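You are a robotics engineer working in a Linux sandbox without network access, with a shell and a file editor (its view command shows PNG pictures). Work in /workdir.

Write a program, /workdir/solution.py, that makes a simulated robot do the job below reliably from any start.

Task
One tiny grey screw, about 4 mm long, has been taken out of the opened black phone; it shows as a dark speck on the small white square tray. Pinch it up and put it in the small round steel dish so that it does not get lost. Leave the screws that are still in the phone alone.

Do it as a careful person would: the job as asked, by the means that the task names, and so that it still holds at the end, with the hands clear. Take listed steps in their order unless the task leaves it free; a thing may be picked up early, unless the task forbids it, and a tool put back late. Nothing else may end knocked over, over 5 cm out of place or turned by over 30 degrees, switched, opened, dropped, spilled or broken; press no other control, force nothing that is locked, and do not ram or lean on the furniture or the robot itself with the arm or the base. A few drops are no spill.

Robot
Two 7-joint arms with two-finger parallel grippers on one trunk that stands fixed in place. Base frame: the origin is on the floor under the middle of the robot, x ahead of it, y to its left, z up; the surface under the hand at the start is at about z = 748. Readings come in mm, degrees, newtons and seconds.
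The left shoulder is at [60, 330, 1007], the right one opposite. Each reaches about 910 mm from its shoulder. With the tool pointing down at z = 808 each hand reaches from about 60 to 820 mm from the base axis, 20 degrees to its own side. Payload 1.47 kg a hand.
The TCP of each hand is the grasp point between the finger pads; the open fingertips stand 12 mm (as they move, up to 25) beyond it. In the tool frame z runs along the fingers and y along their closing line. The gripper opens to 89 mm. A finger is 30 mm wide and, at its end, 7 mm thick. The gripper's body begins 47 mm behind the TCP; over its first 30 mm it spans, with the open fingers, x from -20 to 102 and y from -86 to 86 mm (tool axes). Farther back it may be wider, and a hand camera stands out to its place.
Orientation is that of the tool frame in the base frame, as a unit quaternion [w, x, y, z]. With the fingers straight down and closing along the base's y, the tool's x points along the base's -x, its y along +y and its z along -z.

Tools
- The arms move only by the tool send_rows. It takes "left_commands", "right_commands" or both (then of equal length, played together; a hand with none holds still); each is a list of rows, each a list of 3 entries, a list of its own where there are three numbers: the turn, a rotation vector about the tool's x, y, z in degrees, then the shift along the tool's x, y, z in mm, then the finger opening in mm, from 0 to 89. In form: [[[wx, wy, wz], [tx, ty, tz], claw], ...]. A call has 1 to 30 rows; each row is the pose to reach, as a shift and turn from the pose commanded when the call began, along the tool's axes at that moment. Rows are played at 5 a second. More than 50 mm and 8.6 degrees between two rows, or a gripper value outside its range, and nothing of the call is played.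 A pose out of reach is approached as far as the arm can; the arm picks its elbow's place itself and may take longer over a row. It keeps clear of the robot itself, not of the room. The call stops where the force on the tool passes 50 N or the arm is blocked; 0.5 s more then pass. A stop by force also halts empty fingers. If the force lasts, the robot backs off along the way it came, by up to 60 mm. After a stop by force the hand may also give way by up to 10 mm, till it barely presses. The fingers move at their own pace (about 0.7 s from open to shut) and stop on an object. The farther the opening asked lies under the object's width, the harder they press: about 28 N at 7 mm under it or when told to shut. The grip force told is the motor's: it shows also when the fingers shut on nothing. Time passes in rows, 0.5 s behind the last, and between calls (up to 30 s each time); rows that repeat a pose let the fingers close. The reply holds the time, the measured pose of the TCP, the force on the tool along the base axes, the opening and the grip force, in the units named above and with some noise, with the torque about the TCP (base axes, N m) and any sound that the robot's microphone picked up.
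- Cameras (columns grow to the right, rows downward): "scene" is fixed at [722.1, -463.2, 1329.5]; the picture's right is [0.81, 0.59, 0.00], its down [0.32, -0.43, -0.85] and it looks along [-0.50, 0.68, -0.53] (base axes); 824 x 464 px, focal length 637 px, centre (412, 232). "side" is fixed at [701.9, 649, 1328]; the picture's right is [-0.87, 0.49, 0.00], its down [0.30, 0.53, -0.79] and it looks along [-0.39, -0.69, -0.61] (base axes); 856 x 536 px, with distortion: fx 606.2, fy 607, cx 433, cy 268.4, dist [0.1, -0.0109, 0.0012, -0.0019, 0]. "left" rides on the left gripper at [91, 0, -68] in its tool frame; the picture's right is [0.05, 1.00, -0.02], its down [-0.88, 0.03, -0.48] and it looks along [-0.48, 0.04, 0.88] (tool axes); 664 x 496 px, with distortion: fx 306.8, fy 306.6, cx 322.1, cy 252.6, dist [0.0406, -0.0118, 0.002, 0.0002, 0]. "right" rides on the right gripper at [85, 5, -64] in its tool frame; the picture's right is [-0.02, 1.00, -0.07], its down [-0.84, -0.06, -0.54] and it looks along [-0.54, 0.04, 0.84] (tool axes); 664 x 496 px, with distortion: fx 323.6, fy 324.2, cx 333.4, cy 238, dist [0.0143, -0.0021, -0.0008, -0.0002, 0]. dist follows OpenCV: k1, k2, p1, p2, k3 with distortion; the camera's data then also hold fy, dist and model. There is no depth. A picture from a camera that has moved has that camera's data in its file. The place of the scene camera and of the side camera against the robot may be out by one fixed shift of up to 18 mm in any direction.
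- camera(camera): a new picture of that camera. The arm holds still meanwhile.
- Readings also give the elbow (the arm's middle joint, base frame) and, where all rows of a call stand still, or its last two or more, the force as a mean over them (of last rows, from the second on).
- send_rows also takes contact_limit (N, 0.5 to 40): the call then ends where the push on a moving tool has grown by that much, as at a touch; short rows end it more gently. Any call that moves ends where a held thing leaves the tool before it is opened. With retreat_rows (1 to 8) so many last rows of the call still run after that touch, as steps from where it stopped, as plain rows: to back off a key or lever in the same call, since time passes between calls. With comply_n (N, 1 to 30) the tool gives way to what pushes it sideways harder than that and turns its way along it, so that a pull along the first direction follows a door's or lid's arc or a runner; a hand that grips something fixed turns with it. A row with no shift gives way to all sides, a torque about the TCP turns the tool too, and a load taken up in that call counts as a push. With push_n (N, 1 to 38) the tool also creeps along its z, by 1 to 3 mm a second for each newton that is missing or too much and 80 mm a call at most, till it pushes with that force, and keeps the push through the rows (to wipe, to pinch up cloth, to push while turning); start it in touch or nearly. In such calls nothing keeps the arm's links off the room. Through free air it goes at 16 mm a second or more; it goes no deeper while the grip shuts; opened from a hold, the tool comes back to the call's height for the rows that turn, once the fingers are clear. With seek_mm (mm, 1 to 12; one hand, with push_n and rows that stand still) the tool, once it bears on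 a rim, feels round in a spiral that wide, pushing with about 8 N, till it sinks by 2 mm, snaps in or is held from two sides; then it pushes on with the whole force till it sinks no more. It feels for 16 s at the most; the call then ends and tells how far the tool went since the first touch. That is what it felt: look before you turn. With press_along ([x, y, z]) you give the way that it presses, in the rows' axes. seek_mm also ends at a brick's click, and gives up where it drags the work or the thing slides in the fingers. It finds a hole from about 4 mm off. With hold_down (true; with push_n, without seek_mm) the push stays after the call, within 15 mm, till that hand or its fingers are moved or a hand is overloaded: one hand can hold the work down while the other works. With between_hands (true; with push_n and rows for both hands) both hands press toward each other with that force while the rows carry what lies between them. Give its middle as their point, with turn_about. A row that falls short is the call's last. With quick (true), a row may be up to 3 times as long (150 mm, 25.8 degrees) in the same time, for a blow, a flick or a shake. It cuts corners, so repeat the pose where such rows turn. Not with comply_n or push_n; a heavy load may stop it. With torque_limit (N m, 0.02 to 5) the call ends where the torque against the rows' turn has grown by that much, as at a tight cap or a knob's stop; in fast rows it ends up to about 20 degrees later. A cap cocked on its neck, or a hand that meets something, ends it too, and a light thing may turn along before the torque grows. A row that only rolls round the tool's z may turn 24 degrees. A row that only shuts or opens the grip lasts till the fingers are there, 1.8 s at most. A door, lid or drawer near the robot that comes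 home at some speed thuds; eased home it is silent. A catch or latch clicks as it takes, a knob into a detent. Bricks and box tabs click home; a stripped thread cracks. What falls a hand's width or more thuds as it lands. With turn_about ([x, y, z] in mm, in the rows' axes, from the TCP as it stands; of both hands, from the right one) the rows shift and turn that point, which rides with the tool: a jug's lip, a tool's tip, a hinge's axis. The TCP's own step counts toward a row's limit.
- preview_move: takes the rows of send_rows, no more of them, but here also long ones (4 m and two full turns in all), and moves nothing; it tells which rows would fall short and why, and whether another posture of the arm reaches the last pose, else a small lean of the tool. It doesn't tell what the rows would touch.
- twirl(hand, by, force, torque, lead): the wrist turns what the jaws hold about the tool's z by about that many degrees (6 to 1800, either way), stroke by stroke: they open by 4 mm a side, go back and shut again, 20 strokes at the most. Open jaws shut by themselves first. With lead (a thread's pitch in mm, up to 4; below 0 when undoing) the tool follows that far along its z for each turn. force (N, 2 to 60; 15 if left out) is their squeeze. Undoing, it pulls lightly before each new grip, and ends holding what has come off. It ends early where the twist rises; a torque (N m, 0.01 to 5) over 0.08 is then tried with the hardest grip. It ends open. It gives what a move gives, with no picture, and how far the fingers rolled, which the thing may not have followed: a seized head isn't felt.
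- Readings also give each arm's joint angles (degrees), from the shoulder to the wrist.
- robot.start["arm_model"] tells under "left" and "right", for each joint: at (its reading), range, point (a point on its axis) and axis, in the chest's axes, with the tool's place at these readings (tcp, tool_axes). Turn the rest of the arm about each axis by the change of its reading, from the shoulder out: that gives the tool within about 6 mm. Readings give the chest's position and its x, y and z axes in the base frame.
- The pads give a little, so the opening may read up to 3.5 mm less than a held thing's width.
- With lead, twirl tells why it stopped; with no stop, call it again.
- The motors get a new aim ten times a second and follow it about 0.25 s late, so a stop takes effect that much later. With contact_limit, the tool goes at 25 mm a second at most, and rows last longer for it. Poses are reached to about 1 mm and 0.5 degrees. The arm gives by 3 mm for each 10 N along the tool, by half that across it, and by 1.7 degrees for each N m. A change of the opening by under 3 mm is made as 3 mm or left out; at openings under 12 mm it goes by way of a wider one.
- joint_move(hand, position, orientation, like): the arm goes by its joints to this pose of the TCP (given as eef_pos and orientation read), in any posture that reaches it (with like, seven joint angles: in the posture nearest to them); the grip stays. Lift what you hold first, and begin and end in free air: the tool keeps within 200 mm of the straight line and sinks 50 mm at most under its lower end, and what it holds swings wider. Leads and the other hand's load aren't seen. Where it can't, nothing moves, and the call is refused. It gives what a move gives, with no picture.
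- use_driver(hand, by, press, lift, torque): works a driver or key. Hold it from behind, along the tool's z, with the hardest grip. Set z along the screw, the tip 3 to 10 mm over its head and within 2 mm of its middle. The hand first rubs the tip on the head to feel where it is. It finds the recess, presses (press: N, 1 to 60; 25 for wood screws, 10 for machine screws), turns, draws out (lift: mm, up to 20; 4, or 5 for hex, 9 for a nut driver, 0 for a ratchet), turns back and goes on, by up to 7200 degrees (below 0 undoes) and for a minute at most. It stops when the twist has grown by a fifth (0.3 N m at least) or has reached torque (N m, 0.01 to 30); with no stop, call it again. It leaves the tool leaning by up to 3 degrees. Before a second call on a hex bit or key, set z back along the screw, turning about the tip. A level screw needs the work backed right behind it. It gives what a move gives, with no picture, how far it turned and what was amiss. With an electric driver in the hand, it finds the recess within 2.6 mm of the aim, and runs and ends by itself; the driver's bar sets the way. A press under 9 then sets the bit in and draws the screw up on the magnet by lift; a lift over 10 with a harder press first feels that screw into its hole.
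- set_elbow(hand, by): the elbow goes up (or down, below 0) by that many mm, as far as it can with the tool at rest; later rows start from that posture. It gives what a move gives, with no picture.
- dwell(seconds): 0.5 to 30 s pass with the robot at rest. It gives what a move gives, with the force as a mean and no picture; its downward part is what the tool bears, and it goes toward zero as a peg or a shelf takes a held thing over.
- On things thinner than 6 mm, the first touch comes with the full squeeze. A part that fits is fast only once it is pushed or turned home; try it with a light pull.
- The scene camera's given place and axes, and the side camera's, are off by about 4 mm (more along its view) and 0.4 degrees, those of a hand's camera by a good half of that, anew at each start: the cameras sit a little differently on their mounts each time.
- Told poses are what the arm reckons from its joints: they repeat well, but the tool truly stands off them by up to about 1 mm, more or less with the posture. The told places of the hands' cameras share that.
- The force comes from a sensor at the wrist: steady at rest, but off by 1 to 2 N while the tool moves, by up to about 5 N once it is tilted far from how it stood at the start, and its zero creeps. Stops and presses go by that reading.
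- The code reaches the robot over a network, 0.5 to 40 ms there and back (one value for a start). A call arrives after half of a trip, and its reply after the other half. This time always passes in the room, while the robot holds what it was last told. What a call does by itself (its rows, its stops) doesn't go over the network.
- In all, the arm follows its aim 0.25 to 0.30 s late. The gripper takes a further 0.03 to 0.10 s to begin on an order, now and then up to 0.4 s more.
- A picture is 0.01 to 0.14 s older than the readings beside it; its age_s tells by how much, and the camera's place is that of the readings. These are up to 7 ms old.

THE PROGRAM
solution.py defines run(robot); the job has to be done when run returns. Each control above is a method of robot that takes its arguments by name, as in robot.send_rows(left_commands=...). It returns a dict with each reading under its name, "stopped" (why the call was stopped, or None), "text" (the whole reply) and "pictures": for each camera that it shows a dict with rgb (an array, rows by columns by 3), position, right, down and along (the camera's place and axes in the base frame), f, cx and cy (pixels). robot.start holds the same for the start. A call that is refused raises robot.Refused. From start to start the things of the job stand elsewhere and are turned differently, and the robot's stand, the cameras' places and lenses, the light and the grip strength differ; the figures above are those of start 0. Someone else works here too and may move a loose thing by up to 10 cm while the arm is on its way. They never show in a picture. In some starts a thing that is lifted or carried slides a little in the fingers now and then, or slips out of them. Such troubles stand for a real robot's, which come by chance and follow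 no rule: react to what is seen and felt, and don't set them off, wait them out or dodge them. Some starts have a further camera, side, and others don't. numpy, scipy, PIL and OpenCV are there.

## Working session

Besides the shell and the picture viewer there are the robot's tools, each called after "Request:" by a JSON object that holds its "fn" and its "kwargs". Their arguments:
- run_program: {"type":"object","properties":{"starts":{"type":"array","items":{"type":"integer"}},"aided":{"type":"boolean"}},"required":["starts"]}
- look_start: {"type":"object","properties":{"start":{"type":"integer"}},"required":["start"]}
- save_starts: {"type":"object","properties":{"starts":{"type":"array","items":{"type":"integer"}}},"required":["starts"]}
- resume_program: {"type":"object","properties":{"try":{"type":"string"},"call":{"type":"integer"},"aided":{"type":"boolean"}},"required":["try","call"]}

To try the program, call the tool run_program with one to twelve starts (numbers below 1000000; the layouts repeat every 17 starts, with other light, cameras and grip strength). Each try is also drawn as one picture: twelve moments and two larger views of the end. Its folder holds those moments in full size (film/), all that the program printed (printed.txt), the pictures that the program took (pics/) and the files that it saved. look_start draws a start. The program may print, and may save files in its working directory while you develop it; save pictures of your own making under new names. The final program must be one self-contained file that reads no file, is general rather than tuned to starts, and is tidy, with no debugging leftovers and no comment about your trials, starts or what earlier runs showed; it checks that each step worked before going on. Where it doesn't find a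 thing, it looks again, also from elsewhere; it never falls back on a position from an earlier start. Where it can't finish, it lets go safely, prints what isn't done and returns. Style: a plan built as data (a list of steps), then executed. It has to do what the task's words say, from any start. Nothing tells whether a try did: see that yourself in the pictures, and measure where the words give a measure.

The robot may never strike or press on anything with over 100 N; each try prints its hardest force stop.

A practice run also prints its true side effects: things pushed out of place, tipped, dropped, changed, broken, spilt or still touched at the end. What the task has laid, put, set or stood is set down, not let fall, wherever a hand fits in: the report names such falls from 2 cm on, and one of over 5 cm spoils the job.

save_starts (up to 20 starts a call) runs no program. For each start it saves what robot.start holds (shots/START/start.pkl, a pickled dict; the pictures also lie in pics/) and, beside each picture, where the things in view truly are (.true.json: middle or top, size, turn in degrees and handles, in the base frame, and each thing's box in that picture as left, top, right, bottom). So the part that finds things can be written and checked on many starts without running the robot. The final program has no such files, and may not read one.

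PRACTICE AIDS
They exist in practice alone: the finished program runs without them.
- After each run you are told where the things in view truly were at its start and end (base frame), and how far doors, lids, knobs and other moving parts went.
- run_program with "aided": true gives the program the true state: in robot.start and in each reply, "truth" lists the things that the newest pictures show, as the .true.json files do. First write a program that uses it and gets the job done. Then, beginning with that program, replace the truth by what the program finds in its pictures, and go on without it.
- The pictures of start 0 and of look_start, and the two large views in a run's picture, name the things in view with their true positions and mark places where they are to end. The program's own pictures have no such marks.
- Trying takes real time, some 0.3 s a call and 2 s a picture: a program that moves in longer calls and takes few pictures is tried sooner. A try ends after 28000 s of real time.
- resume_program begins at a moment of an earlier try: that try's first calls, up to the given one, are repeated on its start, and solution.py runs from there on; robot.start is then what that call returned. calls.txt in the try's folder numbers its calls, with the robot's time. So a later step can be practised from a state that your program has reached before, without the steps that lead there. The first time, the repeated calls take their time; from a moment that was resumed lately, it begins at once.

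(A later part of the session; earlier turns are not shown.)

View /workdir/dev/m.png

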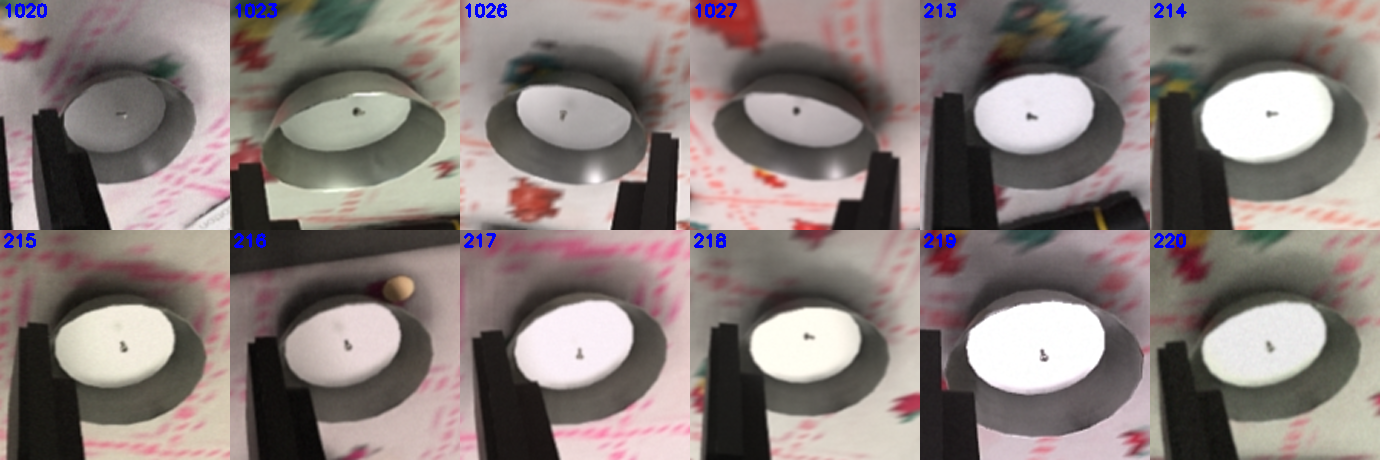

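```bash
cd /workdir && cmp solution.py dev/main.py && wc -l solution.py && cat solution.py | head -c 29000
```

```text
670 solution.py
"""Pinch the loose screw off the white tray and set it down in the steel dish.

Lengths are in mm, angles in degrees, forces in N, places in the base frame.
"""
from collections import namedtuple
from itertools import cycle

import cv2
import numpy as np
from scipy.spatial.transform import Rotation

# The things.
BENCH_ROUGHLY = np.array([550.0, 0.0, 748.0])   # the middle of what the arms can reach
TRAY_SIDES = (78.0, 89.0)
DISH_RIM_RADIUS, DISH_FLOOR_RADIUS, DISH_DEPTH = 26.3, 20.0, 11.5
SCREW_MIDDLE = 2.0                  # its height over what it rests on
SCREW_WIDTHS = (0.8, 5.0)           # the openings that mean it is in the fingers

# What counts as seen.
DISH_FIT, DISH_FIT_ROUND_FINGERS = 0.56, 0.4
SPECK_STRENGTH, SPECK_STRENGTH_IN_DISH = 0.06, 0.14
CLUTTER_IN_THE_OPEN, CLUTTER_HEMMED_IN = 0.45, 1.0  # marks round a speck, against its strength

# The fingers.
TIP = np.array([0.0, 0.0, 25.0])    # the nearly shut fingertips, in the tool frame
TOWARD_CAMERA = np.array([0.8, 0.0, -1.0])      # from the fingertips, in the tool frame
FINGER_HALF_WIDTH, FINGER_THICKNESS = 15.0, 7.0
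FINGER_CORNER = 23.5                # where the side of a finger that faces the camera ends
PINCH_OPENING, RELEASE_OPENING = 14.0, 8.0
PINCH_UPRIGHT = (4.0, 6.0)          # from the pads' middle toward the camera, give or take
PINCH_LEANING = (11.0, 2.0)         # close to the pads' low corner
OFF_MIDDLE = (0.6, 0.7, 0.8, 1.0, 1.2)          # what is allowed between the pads, try by try
TOUCH_FORCE = 2.0

# The arms.
SIGN = {"left": 1.0, "right": -1.0}
UP = np.array([0.0, 0.0, 1.0])
LOOK_HEIGHT, CARRY_HEIGHT, CLEAR_HEIGHT = 20.0, 32.0, 120.0
UPRIGHT_REACH, REACH_PER_DEGREE = 680.0, 4.2
MOST_LEAN_CAMERA_BELOW, MOST_LEAN = 24.0, 45.0
ELBOW_UP_JOINTS = (0.0, 0.0, 105.0, 0.0, 75.0, -155.0)    # from the second to the seventh
ASIDE = (280, 130)                  # forward and outward from the shoulder
VANTAGES = (ASIDE, (450, -130), (280, -150), (480, 0))
DISH_VIEWS = ((0, -45), (0, 40), (0, 0), (-40, -70), (-40, 50))     # offsets as in try_reach
MOST_SETBACKS = 5

Speck = namedtuple("Speck", "strength place")


class Setback(Exception):
    """A step did not work; the plan goes on from the named step, or ends without one."""

    def __init__(self, why, resume=None):
        super().__init__(why)
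        self.resume = resume


# ---------------------------------------------------------------- seeing

class Picture:
    """A camera picture with the geometry that ties it to the base frame."""

    def __init__(self, data):
        self.rgb = np.ascontiguousarray(data["rgb"])
        self.grey = self.rgb.astype(np.float32).mean(axis=2)
        self.eye = np.array(data["position"], float)
        self.axes = np.array([data["right"], data["down"], data["along"]], float)
        self.matrix = np.array([[data["f"], 0, data["cx"]],
                                [0, data.get("fy", data["f"]), data["cy"]],
                                [0, 0, 1]], float)
        self.dist = np.array(data.get("dist", np.zeros(5)), float)

    def pixels(self, points):
        """Where points show; those far outside the view get a place off the picture."""
        local = (np.asarray(points, float) - self.eye) @ self.axes.T
        depth = np.maximum(local[..., 2], 1e-3)
        x, y = local[..., 0] / depth, local[..., 1] / depth
        k1, k2, p1, p2, k3 = self.dist
        r2 = x * x + y * y
        gain = 1 + r2 * (k1 + r2 * (k2 + r2 * k3))
        bent = np.stack([x * gain + 2 * p1 * x * y + p2 * (r2 + 2 * x * x),
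                         y * gain + 2 * p2 * x * y + p1 * (r2 + 2 * y * y)], axis=-1)
        place = bent * self.matrix.diagonal()[:2] + self.matrix[:2, 2]
        return np.where(r2[..., None] < 3.0, place, -100.0)

    def rays(self, pixels):
        pixels = np.asarray(pixels, float).reshape(-1, 1, 2)
        flat = cv2.undistortPoints(pixels, self.matrix, self.dist)[:, 0]
        rays = np.c_[flat, np.ones(len(flat))] @ self.axes
        return rays / np.linalg.norm(rays, axis=1, keepdims=True)

    def on_level(self, pixels, z):
        """The points at height z that these pixels show."""
        rays = self.rays(pixels)
        return self.eye + rays * ((z - self.eye[2]) / np.minimum(rays[:, 2:], -1e-3))

    def sample(self, image, points):
        """The image's values at a grid of points, and which of them are in view."""
        place = self.pixels(points).astype(np.float32)
        rows, columns = self.grey.shape
        seen = ((place >= 1) & (place <= (columns - 2, rows - 2))).all(axis=-1)
        return cv2.remap(image, place, None, cv2.INTER_CUBIC, borderMode=cv2.BORDER_REPLICATE), seen


def take_picture(robot, camera):
    return Picture(robot.camera(camera=camera)["pictures"][camera])


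def level_grid(middle, half, pitch):
    """A level square of points round the middle; rows run along x, columns along y."""
    steps = np.arange(-half, half + pitch / 2, pitch)
    x, y = np.meshgrid(steps, steps, indexing="ij")
    return np.stack([x, y, np.zeros_like(x)], axis=-1) + middle


def blur(image, sigma):
    return cv2.GaussianBlur(image, (0, 0), sigma)


def disc(radius):
    size = 2 * int(round(radius)) + 1
    return cv2.getStructuringElement(cv2.MORPH_ELLIPSE, (size, size))


def find_tray(picture, z):
    """The middle of the bright, plain, tray-sized rectangle at height z, or None."""
    light = blur(picture.rgb.min(axis=2), 0.8)
    best, least = None, 1.0
    for level in range(50, 230, 15):
        bright = (light > level).astype(np.uint8)
        outlines, _ = cv2.findContours(bright, cv2.RETR_LIST, cv2.CHAIN_APPROX_NONE)
        for outline in outlines:
            if not 60 < len(outline) < 1500 or cv2.contourArea(outline, True) > -200:
                continue
            flat = picture.on_level(outline, z)[:, :2].astype(np.float32)
            box = cv2.minAreaRect(flat)
            sides = np.sort(box[1])
            fill = cv2.contourArea(flat) / max(sides.prod(), 1.0)
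            misfit = np.abs(np.log(sides / TRAY_SIDES + 1e-6)).max() / 0.25 + (1 - fill) / 0.2
            if misfit < least:
                best, least = np.r_[box[0], z], misfit
    return best


def find_tray_widely(pictures, z):
    """The sighting of the tray that agrees best with the others, or None."""
    sightings = (find_tray(picture, z) for picture in pictures)
    places = [place for place in sightings if place is not None]
    return min(places, default=None,
               key=lambda place: sum(level_distance(place, other) for other in places))


def circle_votes(picture, grid, pitch, radius, brighter_inside):
    """For each grid point, the share of a circle round it along which an edge runs."""
    grey, seen = picture.sample(picture.grey, grid)
    smooth = blur(np.log(np.maximum(grey, 0) + 12), max(0.8, 0.9 / pitch))
    gx, gy = np.gradient(smooth, pitch)
    slope = np.hypot(gx, gy) + 1e-6
    weight = seen * slope ** 2 / (slope ** 2 + 0.015 ** 2)
    gx, gy = gx / slope, gy / slope
    angles = np.linspace(0, 2 * np.pi, 40, endpoint=False)
    votes = np.zeros_like(smooth)
    for c, s in zip(np.cos(angles).tolist(), np.sin(angles).tolist()):
        inward = -(gx * c + gy * s)
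        match = inward if brighter_inside else np.abs(inward)
        edge = weight * np.clip((match - 0.88) / 0.09, 0, 1)
        shift = np.float32([[1, 0, -s * radius / pitch], [0, 1, -c * radius / pitch]])
        votes += cv2.warpAffine(edge, shift, edge.shape[::-1])
    return votes / len(angles)


def dish_likeness(picture, grid, pitch):
    """How well the dish's rim and floor fit the picture, with its floor at each grid point."""
    rim = circle_votes(picture, grid + (0, 0, DISH_DEPTH), pitch, DISH_RIM_RADIUS, False)
    floor = circle_votes(picture, grid, pitch, DISH_FLOOR_RADIUS, True)
    return np.sqrt(blur(rim, 1.0 / pitch) * blur(floor, 1.0 / pitch))


def find_dish(picture, middle, half):
    """The middle of the dish's floor near a place, and how well it fits."""
    grid = level_grid(middle, half + DISH_RIM_RADIUS, 1.0)
    likeness = dish_likeness(picture, grid, 1.0)
    return grid[peak(likeness)], likeness.max()


def find_dish_widely(pictures, middle, half):
    """The place where several cameras, each a little out, agree on the dish, or None."""
    grid = level_grid(middle, half, 2.0)
    maps = [np.maximum(dish_likeness(picture, grid, 2.0) - 0.3, 0) for picture in pictures]
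    agreed = sum(cv2.dilate(likeness, disc(12)) for likeness in maps)
    return grid[peak(blur(agreed, 3))] if agreed.max() > 0.38 else None


def peak(values):
    return np.unravel_index(np.argmax(values), values.shape)


def crossing(eyes, points):
    """The point nearest to the lines of sight from eyes through points, and the widest miss."""
    rays = [(point - eye) / np.linalg.norm(point - eye) for eye, point in zip(eyes, points)]
    acrosses = [np.eye(3) - np.outer(ray, ray) for ray in rays]
    place = np.linalg.solve(sum(acrosses), sum(across @ eye for across, eye in zip(acrosses, eyes)))
    return place, max(np.linalg.norm(across @ (place - eye)) for across, eye in zip(acrosses, eyes))


def find_specks(picture, middle, radius, clutter):
    """The lone screw-sized marks, dark or light, within a radius of a place."""
    pitch = 0.25
    grid = level_grid(middle, radius + 8, pitch)
    grey, seen = picture.sample(picture.grey, grid)
    grey = np.clip(grey, 0, 255)
    ground = blur(cv2.medianBlur(grey.astype(np.uint8), 33).astype(np.float32), 3) + 0.5
    mark = np.abs(np.log((blur(grey, 1.0) + 10) / (ground + 10)))
    ring = cv2.circle(np.zeros((41, 41), np.uint8), (20, 20), 18, 1, 2)
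    here = blur(mark, 3.0)
    round_about = cv2.dilate(here, ring)
    strength = (here - round_about) * cv2.erode(seen.astype(np.uint8), disc(20))
    peaks = (strength == cv2.dilate(strength, disc(16))) & (strength > SPECK_STRENGTH)
    peaks &= (round_about < clutter * strength) & (np.linalg.norm(grid - middle, axis=-1) <= radius)
    specks = []
    for row, column in np.argwhere(peaks):
        patch = np.s_[row - 14:row + 15, column - 14:column + 15]
        weight = blur(mark[patch], 1.2) * disc(14)
        weight = np.clip(weight / weight.max() - 0.3, 0, 0.25)
        place = np.average(grid[patch].reshape(-1, 3), axis=0, weights=weight.ravel())
        specks.append(Speck(strength[row, column], place))
    return specks


def strongest(specks):
    return max(specks, key=lambda speck: speck.strength)


def edge_place(profile, places, near, sign):
    """Where the profile rises (sign 1) or falls (-1) most steeply near a place, and by how much."""
    slope = sign * np.gradient(profile) * (np.abs(places - near) < 6.0)
    at_edge = np.abs(places - places[slope.argmax()]) < 1.0
    weight = np.maximum(slope - 0.5 * slope.max(), 0) * at_edge
    return (weight @ places) / max(weight.sum(), 1e-9), slope.max()


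def camera_error(picture, tcp, turn, opening):
    """How far, in the tool frame, the fingertips show from where they are; None if unclear."""
    across, along = np.arange(-25, 25, 0.1), np.arange(8, 40, 0.1)
    z, y = np.meshgrid(along, across, indexing="ij")
    face = np.stack([np.full_like(y, FINGER_HALF_WIDTH), y, z], axis=-1)
    grey, _ = picture.sample(picture.grey, tcp + face @ turn.as_matrix().T)
    outer = opening / 2 + FINGER_THICKNESS
    end, _ = edge_place(grey.mean(axis=1), along, FINGER_CORNER, 1)
    profile = grey[(along > end - 7) & (along < end - 2)].mean(axis=0)
    low, low_slope = edge_place(profile, across, -outer, -1)
    high, high_slope = edge_place(profile, across, outer, 1)
    if min(low_slope, high_slope) < 1.0 or abs(high - low - 2 * outer) > 3.0:
        return None
    return np.array([0.0, (low + high) / 2, end - FINGER_CORNER])


# ---------------------------------------------------------------- moving

def bearing(vector):
    return float(np.degrees(np.arctan2(vector[1], vector[0])))


def ahead(heading):
    return np.array([np.cos(np.radians(heading)), np.sin(np.radians(heading)), 0.0])


def level_distance(a, b):
    return float(np.hypot(*(a - b)[:2]))


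def pointing_down(heading, lean):
    """Fingers down and leaning out along the heading, with the camera behind them."""
    return Rotation.from_euler("yz", [180 - lean, heading], degrees=True)


def tips_from_tcp(turn):
    """From the TCP to the middle of the fingertips, at the height of their lowest edge."""
    return turn.apply(TIP) - FINGER_HALF_WIDTH * abs(turn.as_matrix()[2, 0]) * UP


class Hand:
    """One arm, steered by the place of its fingertips and their attitude (heading, lean)."""

    def __init__(self, robot, side):
        self.robot, self.side, self.reply = robot, side, robot.start
        self.aim, self.aim_turn = self.tcp, self.turn
        self.attitude = np.array([bearing(self.turn.apply([-1, 0, 0])), 0.0])
        self.opening = min(self.width, 89.0)
        self.camera_error = np.zeros(3)
        self.shoulder = np.add(robot.start["chest position"],
                               robot.start["arm_model"][side]["point"][0])

    @property
    def tcp(self):
        return np.array(self.reply[self.side + "_eef_pos"], float)

    @property
    def turn(self):
        return Rotation.from_quat(np.roll(self.reply[self.side + "_orientation"], -1))

    @property
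    def tips(self):
        return self.tcp + tips_from_tcp(self.turn)

    @property
    def aimed_tips(self):
        return self.aim + tips_from_tcp(self.aim_turn)

    @property
    def width(self):
        return self.reply[self.side + "_gripper_width"]

    @property
    def holds_screw(self):
        return self.opening == 0 and SCREW_WIDTHS[0] < self.width < SCREW_WIDTHS[1]

    def easy_heading(self, place):
        """A heading that keeps the wrist off its stop over this place."""
        return bearing(place - self.shoulder) + 25 * SIGN[self.side]

    def easy_attitude(self, place):
        """Upright where the arm reaches; farther out leaning, at last with the camera on top."""
        beyond = level_distance(place, self.shoulder) - UPRIGHT_REACH
        lean = np.clip(beyond / REACH_PER_DEGREE, 0, MOST_LEAN)
        if lean <= MOST_LEAN_CAMERA_BELOW:
            return self.easy_heading(place), lean
        return bearing(place - self.shoulder) + 180 * SIGN[self.side], -lean

    def face(self, place):
        """Take up a plain elbow-up posture toward a place, high above the bench."""
        toward, heading = bearing(place - self.shoulder), self.easy_heading(place)
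        self.rise_to(self.shoulder[2] - 50)
        try:
            self.reply = self.robot.joint_move(
                hand=self.side, position=(self.shoulder + 500 * ahead(toward)).tolist(),
                orientation=np.roll(pointing_down(heading, 0).as_quat(), 1).tolist(),
                like=[-SIGN[self.side] * toward, *ELBOW_UP_JOINTS])
        except self.robot.Refused:
            return
        self.aim, self.aim_turn, self.attitude = self.tcp, self.turn, np.array([heading, 0.0])

    def look(self):
        picture = take_picture(self.robot, self.side)
        picture.eye -= self.turn.apply(self.camera_error)
        return picture

    def send(self, poses, **options):
        """Pass through poses (TCP, turn, opening); returns why the arm stopped short, or None."""
        back = self.aim_turn.inv()
        rows = [[(back * turn).as_rotvec(degrees=True).tolist(),
                 back.apply(tcp - self.aim).tolist(), opening] for tcp, turn, opening in poses]
        try:
            self.reply = self.robot.send_rows(**{self.side + "_commands": rows}, **options)
        except self.robot.Refused as refusal:
            return f"refused: {refusal}"
        self.aim, self.aim_turn, self.opening = poses[-1]
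        stopped = self.reply["stopped"]
        if not stopped and np.linalg.norm(self.tcp - self.aim) > 4:
            stopped = "out of reach"
        if stopped:
            self.aim, self.aim_turn = self.tcp, self.turn
        return stopped

    def grip(self, opening):
        return self.send([(self.aim, self.aim_turn, opening)] * 4)

    def try_move(self, tips, attitude=None, step=20.0, **options):
        """Bring the fingertips straight to a place; returns why the arm stopped short, or None."""
        first = np.r_[self.aimed_tips, self.attitude]
        last = np.r_[tips, self.attitude if attitude is None else attitude]
        way = last - first
        count = int(max(np.linalg.norm(way[:3]) / step, np.linalg.norm(way[3:]) / 6)) + 1
        for leg in np.array_split(np.linspace(first, last, count + 1)[1:], count // 28 + 1):
            turns = [pointing_down(*point[3:]) for point in leg]
            poses = [(point[:3] - tips_from_tcp(turn), turn, self.opening)
                     for point, turn in zip(leg, turns)]
            stopped = self.send(poses + poses[-1:] * 2, **options)
            reached = np.argmin([(turn.inv() * self.aim_turn).magnitude() for turn in turns])
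            self.attitude = leg[reached, 3:]
            if stopped:
                return stopped
        return None

    def try_reach(self, place, offset=(0, 0)):
        """Like try_move, in the attitude that suits the place; turns right round only closer in.

        The offset runs away from the shoulder, and across that to the arm's own side.
        """
        heading, lean = self.easy_attitude(place)
        toward = bearing(place - self.shoulder)
        tips = place + offset[0] * ahead(toward) + offset[1] * ahead(toward + 90 * SIGN[self.side])
        stopped = None
        if abs(heading - self.attitude[0]) > 100:
            near = np.r_[self.shoulder[:2], place[2]] + (UPRIGHT_REACH - 60) * ahead(toward)
            stopped = (self.try_move(near, (self.attitude[0], 0))
                       or self.try_move(near, (heading, 0)))
        return stopped or self.try_move(tips, (heading, lean))

    def rise_to(self, z):
        """Go straight up, unless the fingertips are that high already."""
        if self.aimed_tips[2] < z - 1:
            self.try_move(np.r_[self.aimed_tips[:2], z], step=15)

    def stand_at(self, vantage):
        """Go to a place (forward, outward) from the shoulder, at its height."""
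        place = self.shoulder + (vantage[0], vantage[1] * SIGN[self.side], 0)
        self.rise_to(place[2] - 100)
        self.try_move(place, (np.clip(self.easy_heading(place), -40, 40), 0), step=30)

    def touch_down(self, by):
        """Creep down till the fingertips touch; returns whether they did."""
        stopped = self.try_move(self.aimed_tips - by * UP, step=0.6, contact_limit=TOUCH_FORCE)
        return "force" in (stopped or "")


# ---------------------------------------------------------------- the job

class Job:
    """The steps of the job and what they have found out."""

    def __init__(self, robot):
        self.robot = robot
        self.hands = [Hand(robot, side) for side in SIGN]
        self.hand = self.hands[0]
        self.level = BENCH_ROUGHLY[2]
        self.tray = self.dish = self.screw = None
        self.misses = 0

    def at_height(self, place, height):
        return np.r_[place[:2], self.level + height]

    def go(self, motion, *arguments, **options):
        """Make a motion of the hand that has to arrive, with the screw if that is held."""
        held = self.hand.holds_screw
        for _ in range(2):
            stopped = motion(*arguments, **options)
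            if held:
                self.screw = self.at_height(self.hand.tips, SCREW_MIDDLE)
                if not self.hand.holds_screw:
                    raise Setback("the screw has slipped from the pads", Job.carry)
            if not stopped:
                return
            if "force" in stopped or "block" in stopped:
                break
        raise Setback(f"the {self.hand.side} arm did not arrive ({stopped})")

    def go_over(self, place, height, offset=(0, 0)):
        self.go(self.hand.try_reach, self.at_height(place, height), offset)

    def ease_to(self, height):
        """Go gently straight up or down."""
        self.go(self.hand.try_move, self.at_height(self.hand.aimed_tips, height), step=5)

    def look_round(self):
        return [take_picture(self.robot, name) for name in self.robot.start["pictures"]]

    def look_closely(self, place, radius):
        """The specks round a place, seen with the fingers just beyond it."""
        stand = place + 45 * ahead(self.hand.easy_heading(place))
        self.hand.try_reach(self.at_height(stand, LOOK_HEIGHT))
        return find_specks(self.hand.look(), place, radius, CLUTTER_IN_THE_OPEN)

    def true_up(self, error):
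        """Correct the place of the hand's camera, and with it what that has measured."""
        self.hand.camera_error += error
        shift = self.hand.turn.apply(error)
        self.tray, self.screw = self.tray - shift, self.screw - shift
        self.level = self.tray[2]

    def survey(self):
        """Find the tray and the dish roughly; move the hands and look again till both show."""
        for vantage in (None, *VANTAGES):
            if vantage:
                for hand in self.hands:
                    hand.stand_at(vantage)
            pictures = self.look_round()
            self.tray = find_tray_widely(pictures, self.level)
            self.dish = find_dish_widely(pictures, self.at_height(BENCH_ROUGHLY, 0), 450)
            if self.tray is not None and self.dish is not None:
                return
        raise Setback("the tray or the dish is not to be seen")

    def choose_hand(self):
        """Take the hand that reaches both best, the tray counting more; put the other aside."""
        def stretch(hand):
            return max(level_distance(hand.shoulder, self.tray) + 100,
                       level_distance(hand.shoulder, self.dish))

        self.hand, idle = sorted(self.hands, key=stretch)
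        idle.stand_at(ASIDE)
        self.hand.face(self.tray)

    def measure_tray(self):
        """Place the tray from three sides, then true up the camera on the fingertips before it."""
        hand = self.hand
        self.withdraw()
        hand.opening = PINCH_OPENING
        heading = hand.easy_heading(self.tray)
        eyes, middles = [], []
        for sideways in (0, 80, -80):
            stand = self.tray + 30 * ahead(heading) + sideways * ahead(heading + 90)
            hand.try_move(self.at_height(stand, CLEAR_HEIGHT), (heading, 0), step=30)
            picture = hand.look()
            middle = find_tray(picture, self.level)
            if middle is not None:
                self.tray = middle
                eyes.append(picture.eye)
                middles.append(middle)
        if len(middles) < 2:
            raise Setback("the tray is not where it was seen", Job.survey)
        place, miss = crossing(eyes, middles)
        if miss > 3 or abs(place[2] - self.level) > 25:
            raise Setback("the tray has moved", Job.measure_tray)
        self.tray, self.screw, self.level = place, place + SCREW_MIDDLE * UP, place[2]
        self.go_over(place - 5 * ahead(heading), LOOK_HEIGHT + 5)
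        error = camera_error(hand.look(), hand.tcp, hand.turn, hand.width)
        if error is None:
            raise Setback("the fingertips do not show against the tray", Job.measure_tray)
        self.true_up(error)

    def find_screw(self):
        """Look for a lone speck where the screw should be, else round about; then face it."""
        self.hand.opening = PINCH_OPENING
        expected = self.screw
        for places in ([expected], [expected + 25 * ahead(turn) for turn in range(0, 360, 60)]):
            specks = [speck for place in places for speck in self.look_closely(place, 28)
                      if level_distance(speck.place, self.dish) > DISH_RIM_RADIUS]
            if specks and level_distance(strongest(specks).place, expected) > 3:
                specks = self.look_closely(strongest(specks).place, 3)
            if specks:
                self.screw = strongest(specks).place
                return
        raise Setback("the screw is not to be seen", Job.measure_tray)

    def straddle(self):
        """Stand the fingertips down with the screw midway between them, lest one tip it over."""
        hand = self.hand
        heading, lean = hand.easy_attitude(self.screw)
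        along, across = ahead(heading), ahead(heading + 90)
        offset, slack = PINCH_LEANING if lean > 1 else PINCH_UPRIGHT

        def shortfall():
            return (self.screw + offset * along - hand.tips) * (1, 1, 0)

        self.go_over(self.screw + offset * along, LOOK_HEIGHT)
        for allowed in OFF_MIDDLE:
            self.go(hand.try_move, hand.aimed_tips + shortfall())
            if not hand.touch_down(LOOK_HEIGHT + 12) or hand.tips[2] > self.level + 6:
                raise Setback("the fingertips are not down beside the screw", Job.measure_tray)
            too_high = self.level - hand.tips[2]
            self.true_up(TOWARD_CAMERA * too_high / hand.turn.apply(TOWARD_CAMERA)[2])
            specks = find_specks(hand.look(), self.screw, 3, CLUTTER_HEMMED_IN)
            if specks:
                self.screw = strongest(specks).place
            if abs(across @ shortfall()) < allowed and abs(along @ shortfall()) < slack:
                return
            self.ease_to(4)
        raise Setback("the screw is not midway between the fingers", Job.measure_tray)

    def pinch(self):
        """Shut the fingers and lift. Tried only twice: the pads jolt over a toppled screw."""
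        hand = self.hand
        hand.grip(0)
        if not hand.holds_screw:
            self.misses += 1
            hand.rise_to(self.level + 6)
            hand.grip(PINCH_OPENING)
            raise Setback("the pinch missed", Job.measure_tray if self.misses < 2 else None)
        self.ease_to(CARRY_HEIGHT)

    def carry(self):
        """Look from beside the dish, follow it if it has been moved, and then go over it."""
        views = cycle(DISH_VIEWS)
        view = next(views)
        for _ in range(10):
            expected = self.at_height(self.dish, 0)
            self.go_over(expected, CARRY_HEIGHT, view)
            place, fit = find_dish(self.hand.look(), expected, 120)
            if fit >= DISH_FIT:
                self.dish = place
                if level_distance(place, expected) < 3:
                    self.go_over(place, CARRY_HEIGHT)
                    return
                continue
            place = find_dish_widely(self.look_round(), expected, 170)
            if place is not None and level_distance(place, expected) > 25:
                self.dish = place
            else:
                view = next(views)
        raise Setback("the dish is not to be seen")

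    def lower(self):
        """Feel for the dish's floor, and see that the dish is still round the fingers."""
        hand = self.hand
        self.ease_to(DISH_DEPTH + 8)
        on_floor = hand.touch_down(DISH_DEPTH + 14) and hand.tips[2] < self.level + DISH_DEPTH - 2
        place, fit = find_dish(hand.look(), self.dish, 10)
        if not on_floor or fit < DISH_FIT_ROUND_FINGERS or level_distance(place, hand.tips) > 8:
            self.ease_to(CARRY_HEIGHT)
            raise Setback("the fingertips are not on the dish's floor", Job.carry)

    def let_go(self):
        hand = self.hand
        hand.try_move(hand.aimed_tips + 1.5 * UP)
        hand.grip(RELEASE_OPENING)
        if hand.width < SCREW_WIDTHS[1]:
            raise Setback("the fingers did not open", Job.let_go)
        self.ease_to(CARRY_HEIGHT)

    def check(self):
        """Look for the screw on the dish's floor, from other sides too if need be."""
        for view in DISH_VIEWS:
            self.go_over(self.dish, CARRY_HEIGHT, view)
            picture = self.hand.look()
            place, fit = find_dish(picture, self.dish, 120)
            if fit < DISH_FIT:
                continue
            self.dish = place
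            specks = find_specks(picture, place, DISH_FLOOR_RADIUS, CLUTTER_HEMMED_IN)
            if specks and strongest(specks).strength > SPECK_STRENGTH_IN_DISH:
                return
        raise Setback("the screw does not show in the dish", Job.find_screw)

    def withdraw(self):
        self.hand.rise_to(self.level + CLEAR_HEIGHT)

    def give_up(self):
        """Set the screw back on the tray if it is still held, and take the hand away."""
        hand = self.hand
        if hand.holds_screw:
            hand.rise_to(self.level + CARRY_HEIGHT)
            hand.try_reach(self.at_height(self.tray, CARRY_HEIGHT))
            hand.touch_down(CARRY_HEIGHT + 6)
            hand.grip(RELEASE_OPENING)
        self.withdraw()


PLAN = [
    ("survey the bench", Job.survey),
    ("choose a hand", Job.choose_hand),
    ("measure the tray", Job.measure_tray),
    ("find the screw", Job.find_screw),
    ("set the fingers round it", Job.straddle),
    ("pinch it up", Job.pinch),
    ("carry it over the dish", Job.carry),
    ("lower it into the dish", Job.lower),
    ("le
```

```bash
cd /workdir && cat solution.py | tail -c +29001 | head -c 29000
```

```text
t go", Job.let_go),
    ("see that it is in the dish", Job.check),
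    ("withdraw", Job.withdraw),
]


def run(robot):
    job = Job(robot)
    names, steps = zip(*PLAN)
    index = setbacks = 0
    while index < len(PLAN):
        try:
            steps[index](job)
            index += 1
        except Setback as setback:
            print(f"{names[index]}: {setback}")
            setbacks += 1
            if setback.resume is None or setbacks > MOST_SETBACKS:
                job.give_up()
                print("Not done:", ", ".join(names[index:-1]))
                return
            index = steps.index(setback.resume)
    print("Done: the screw is in the dish.")
```

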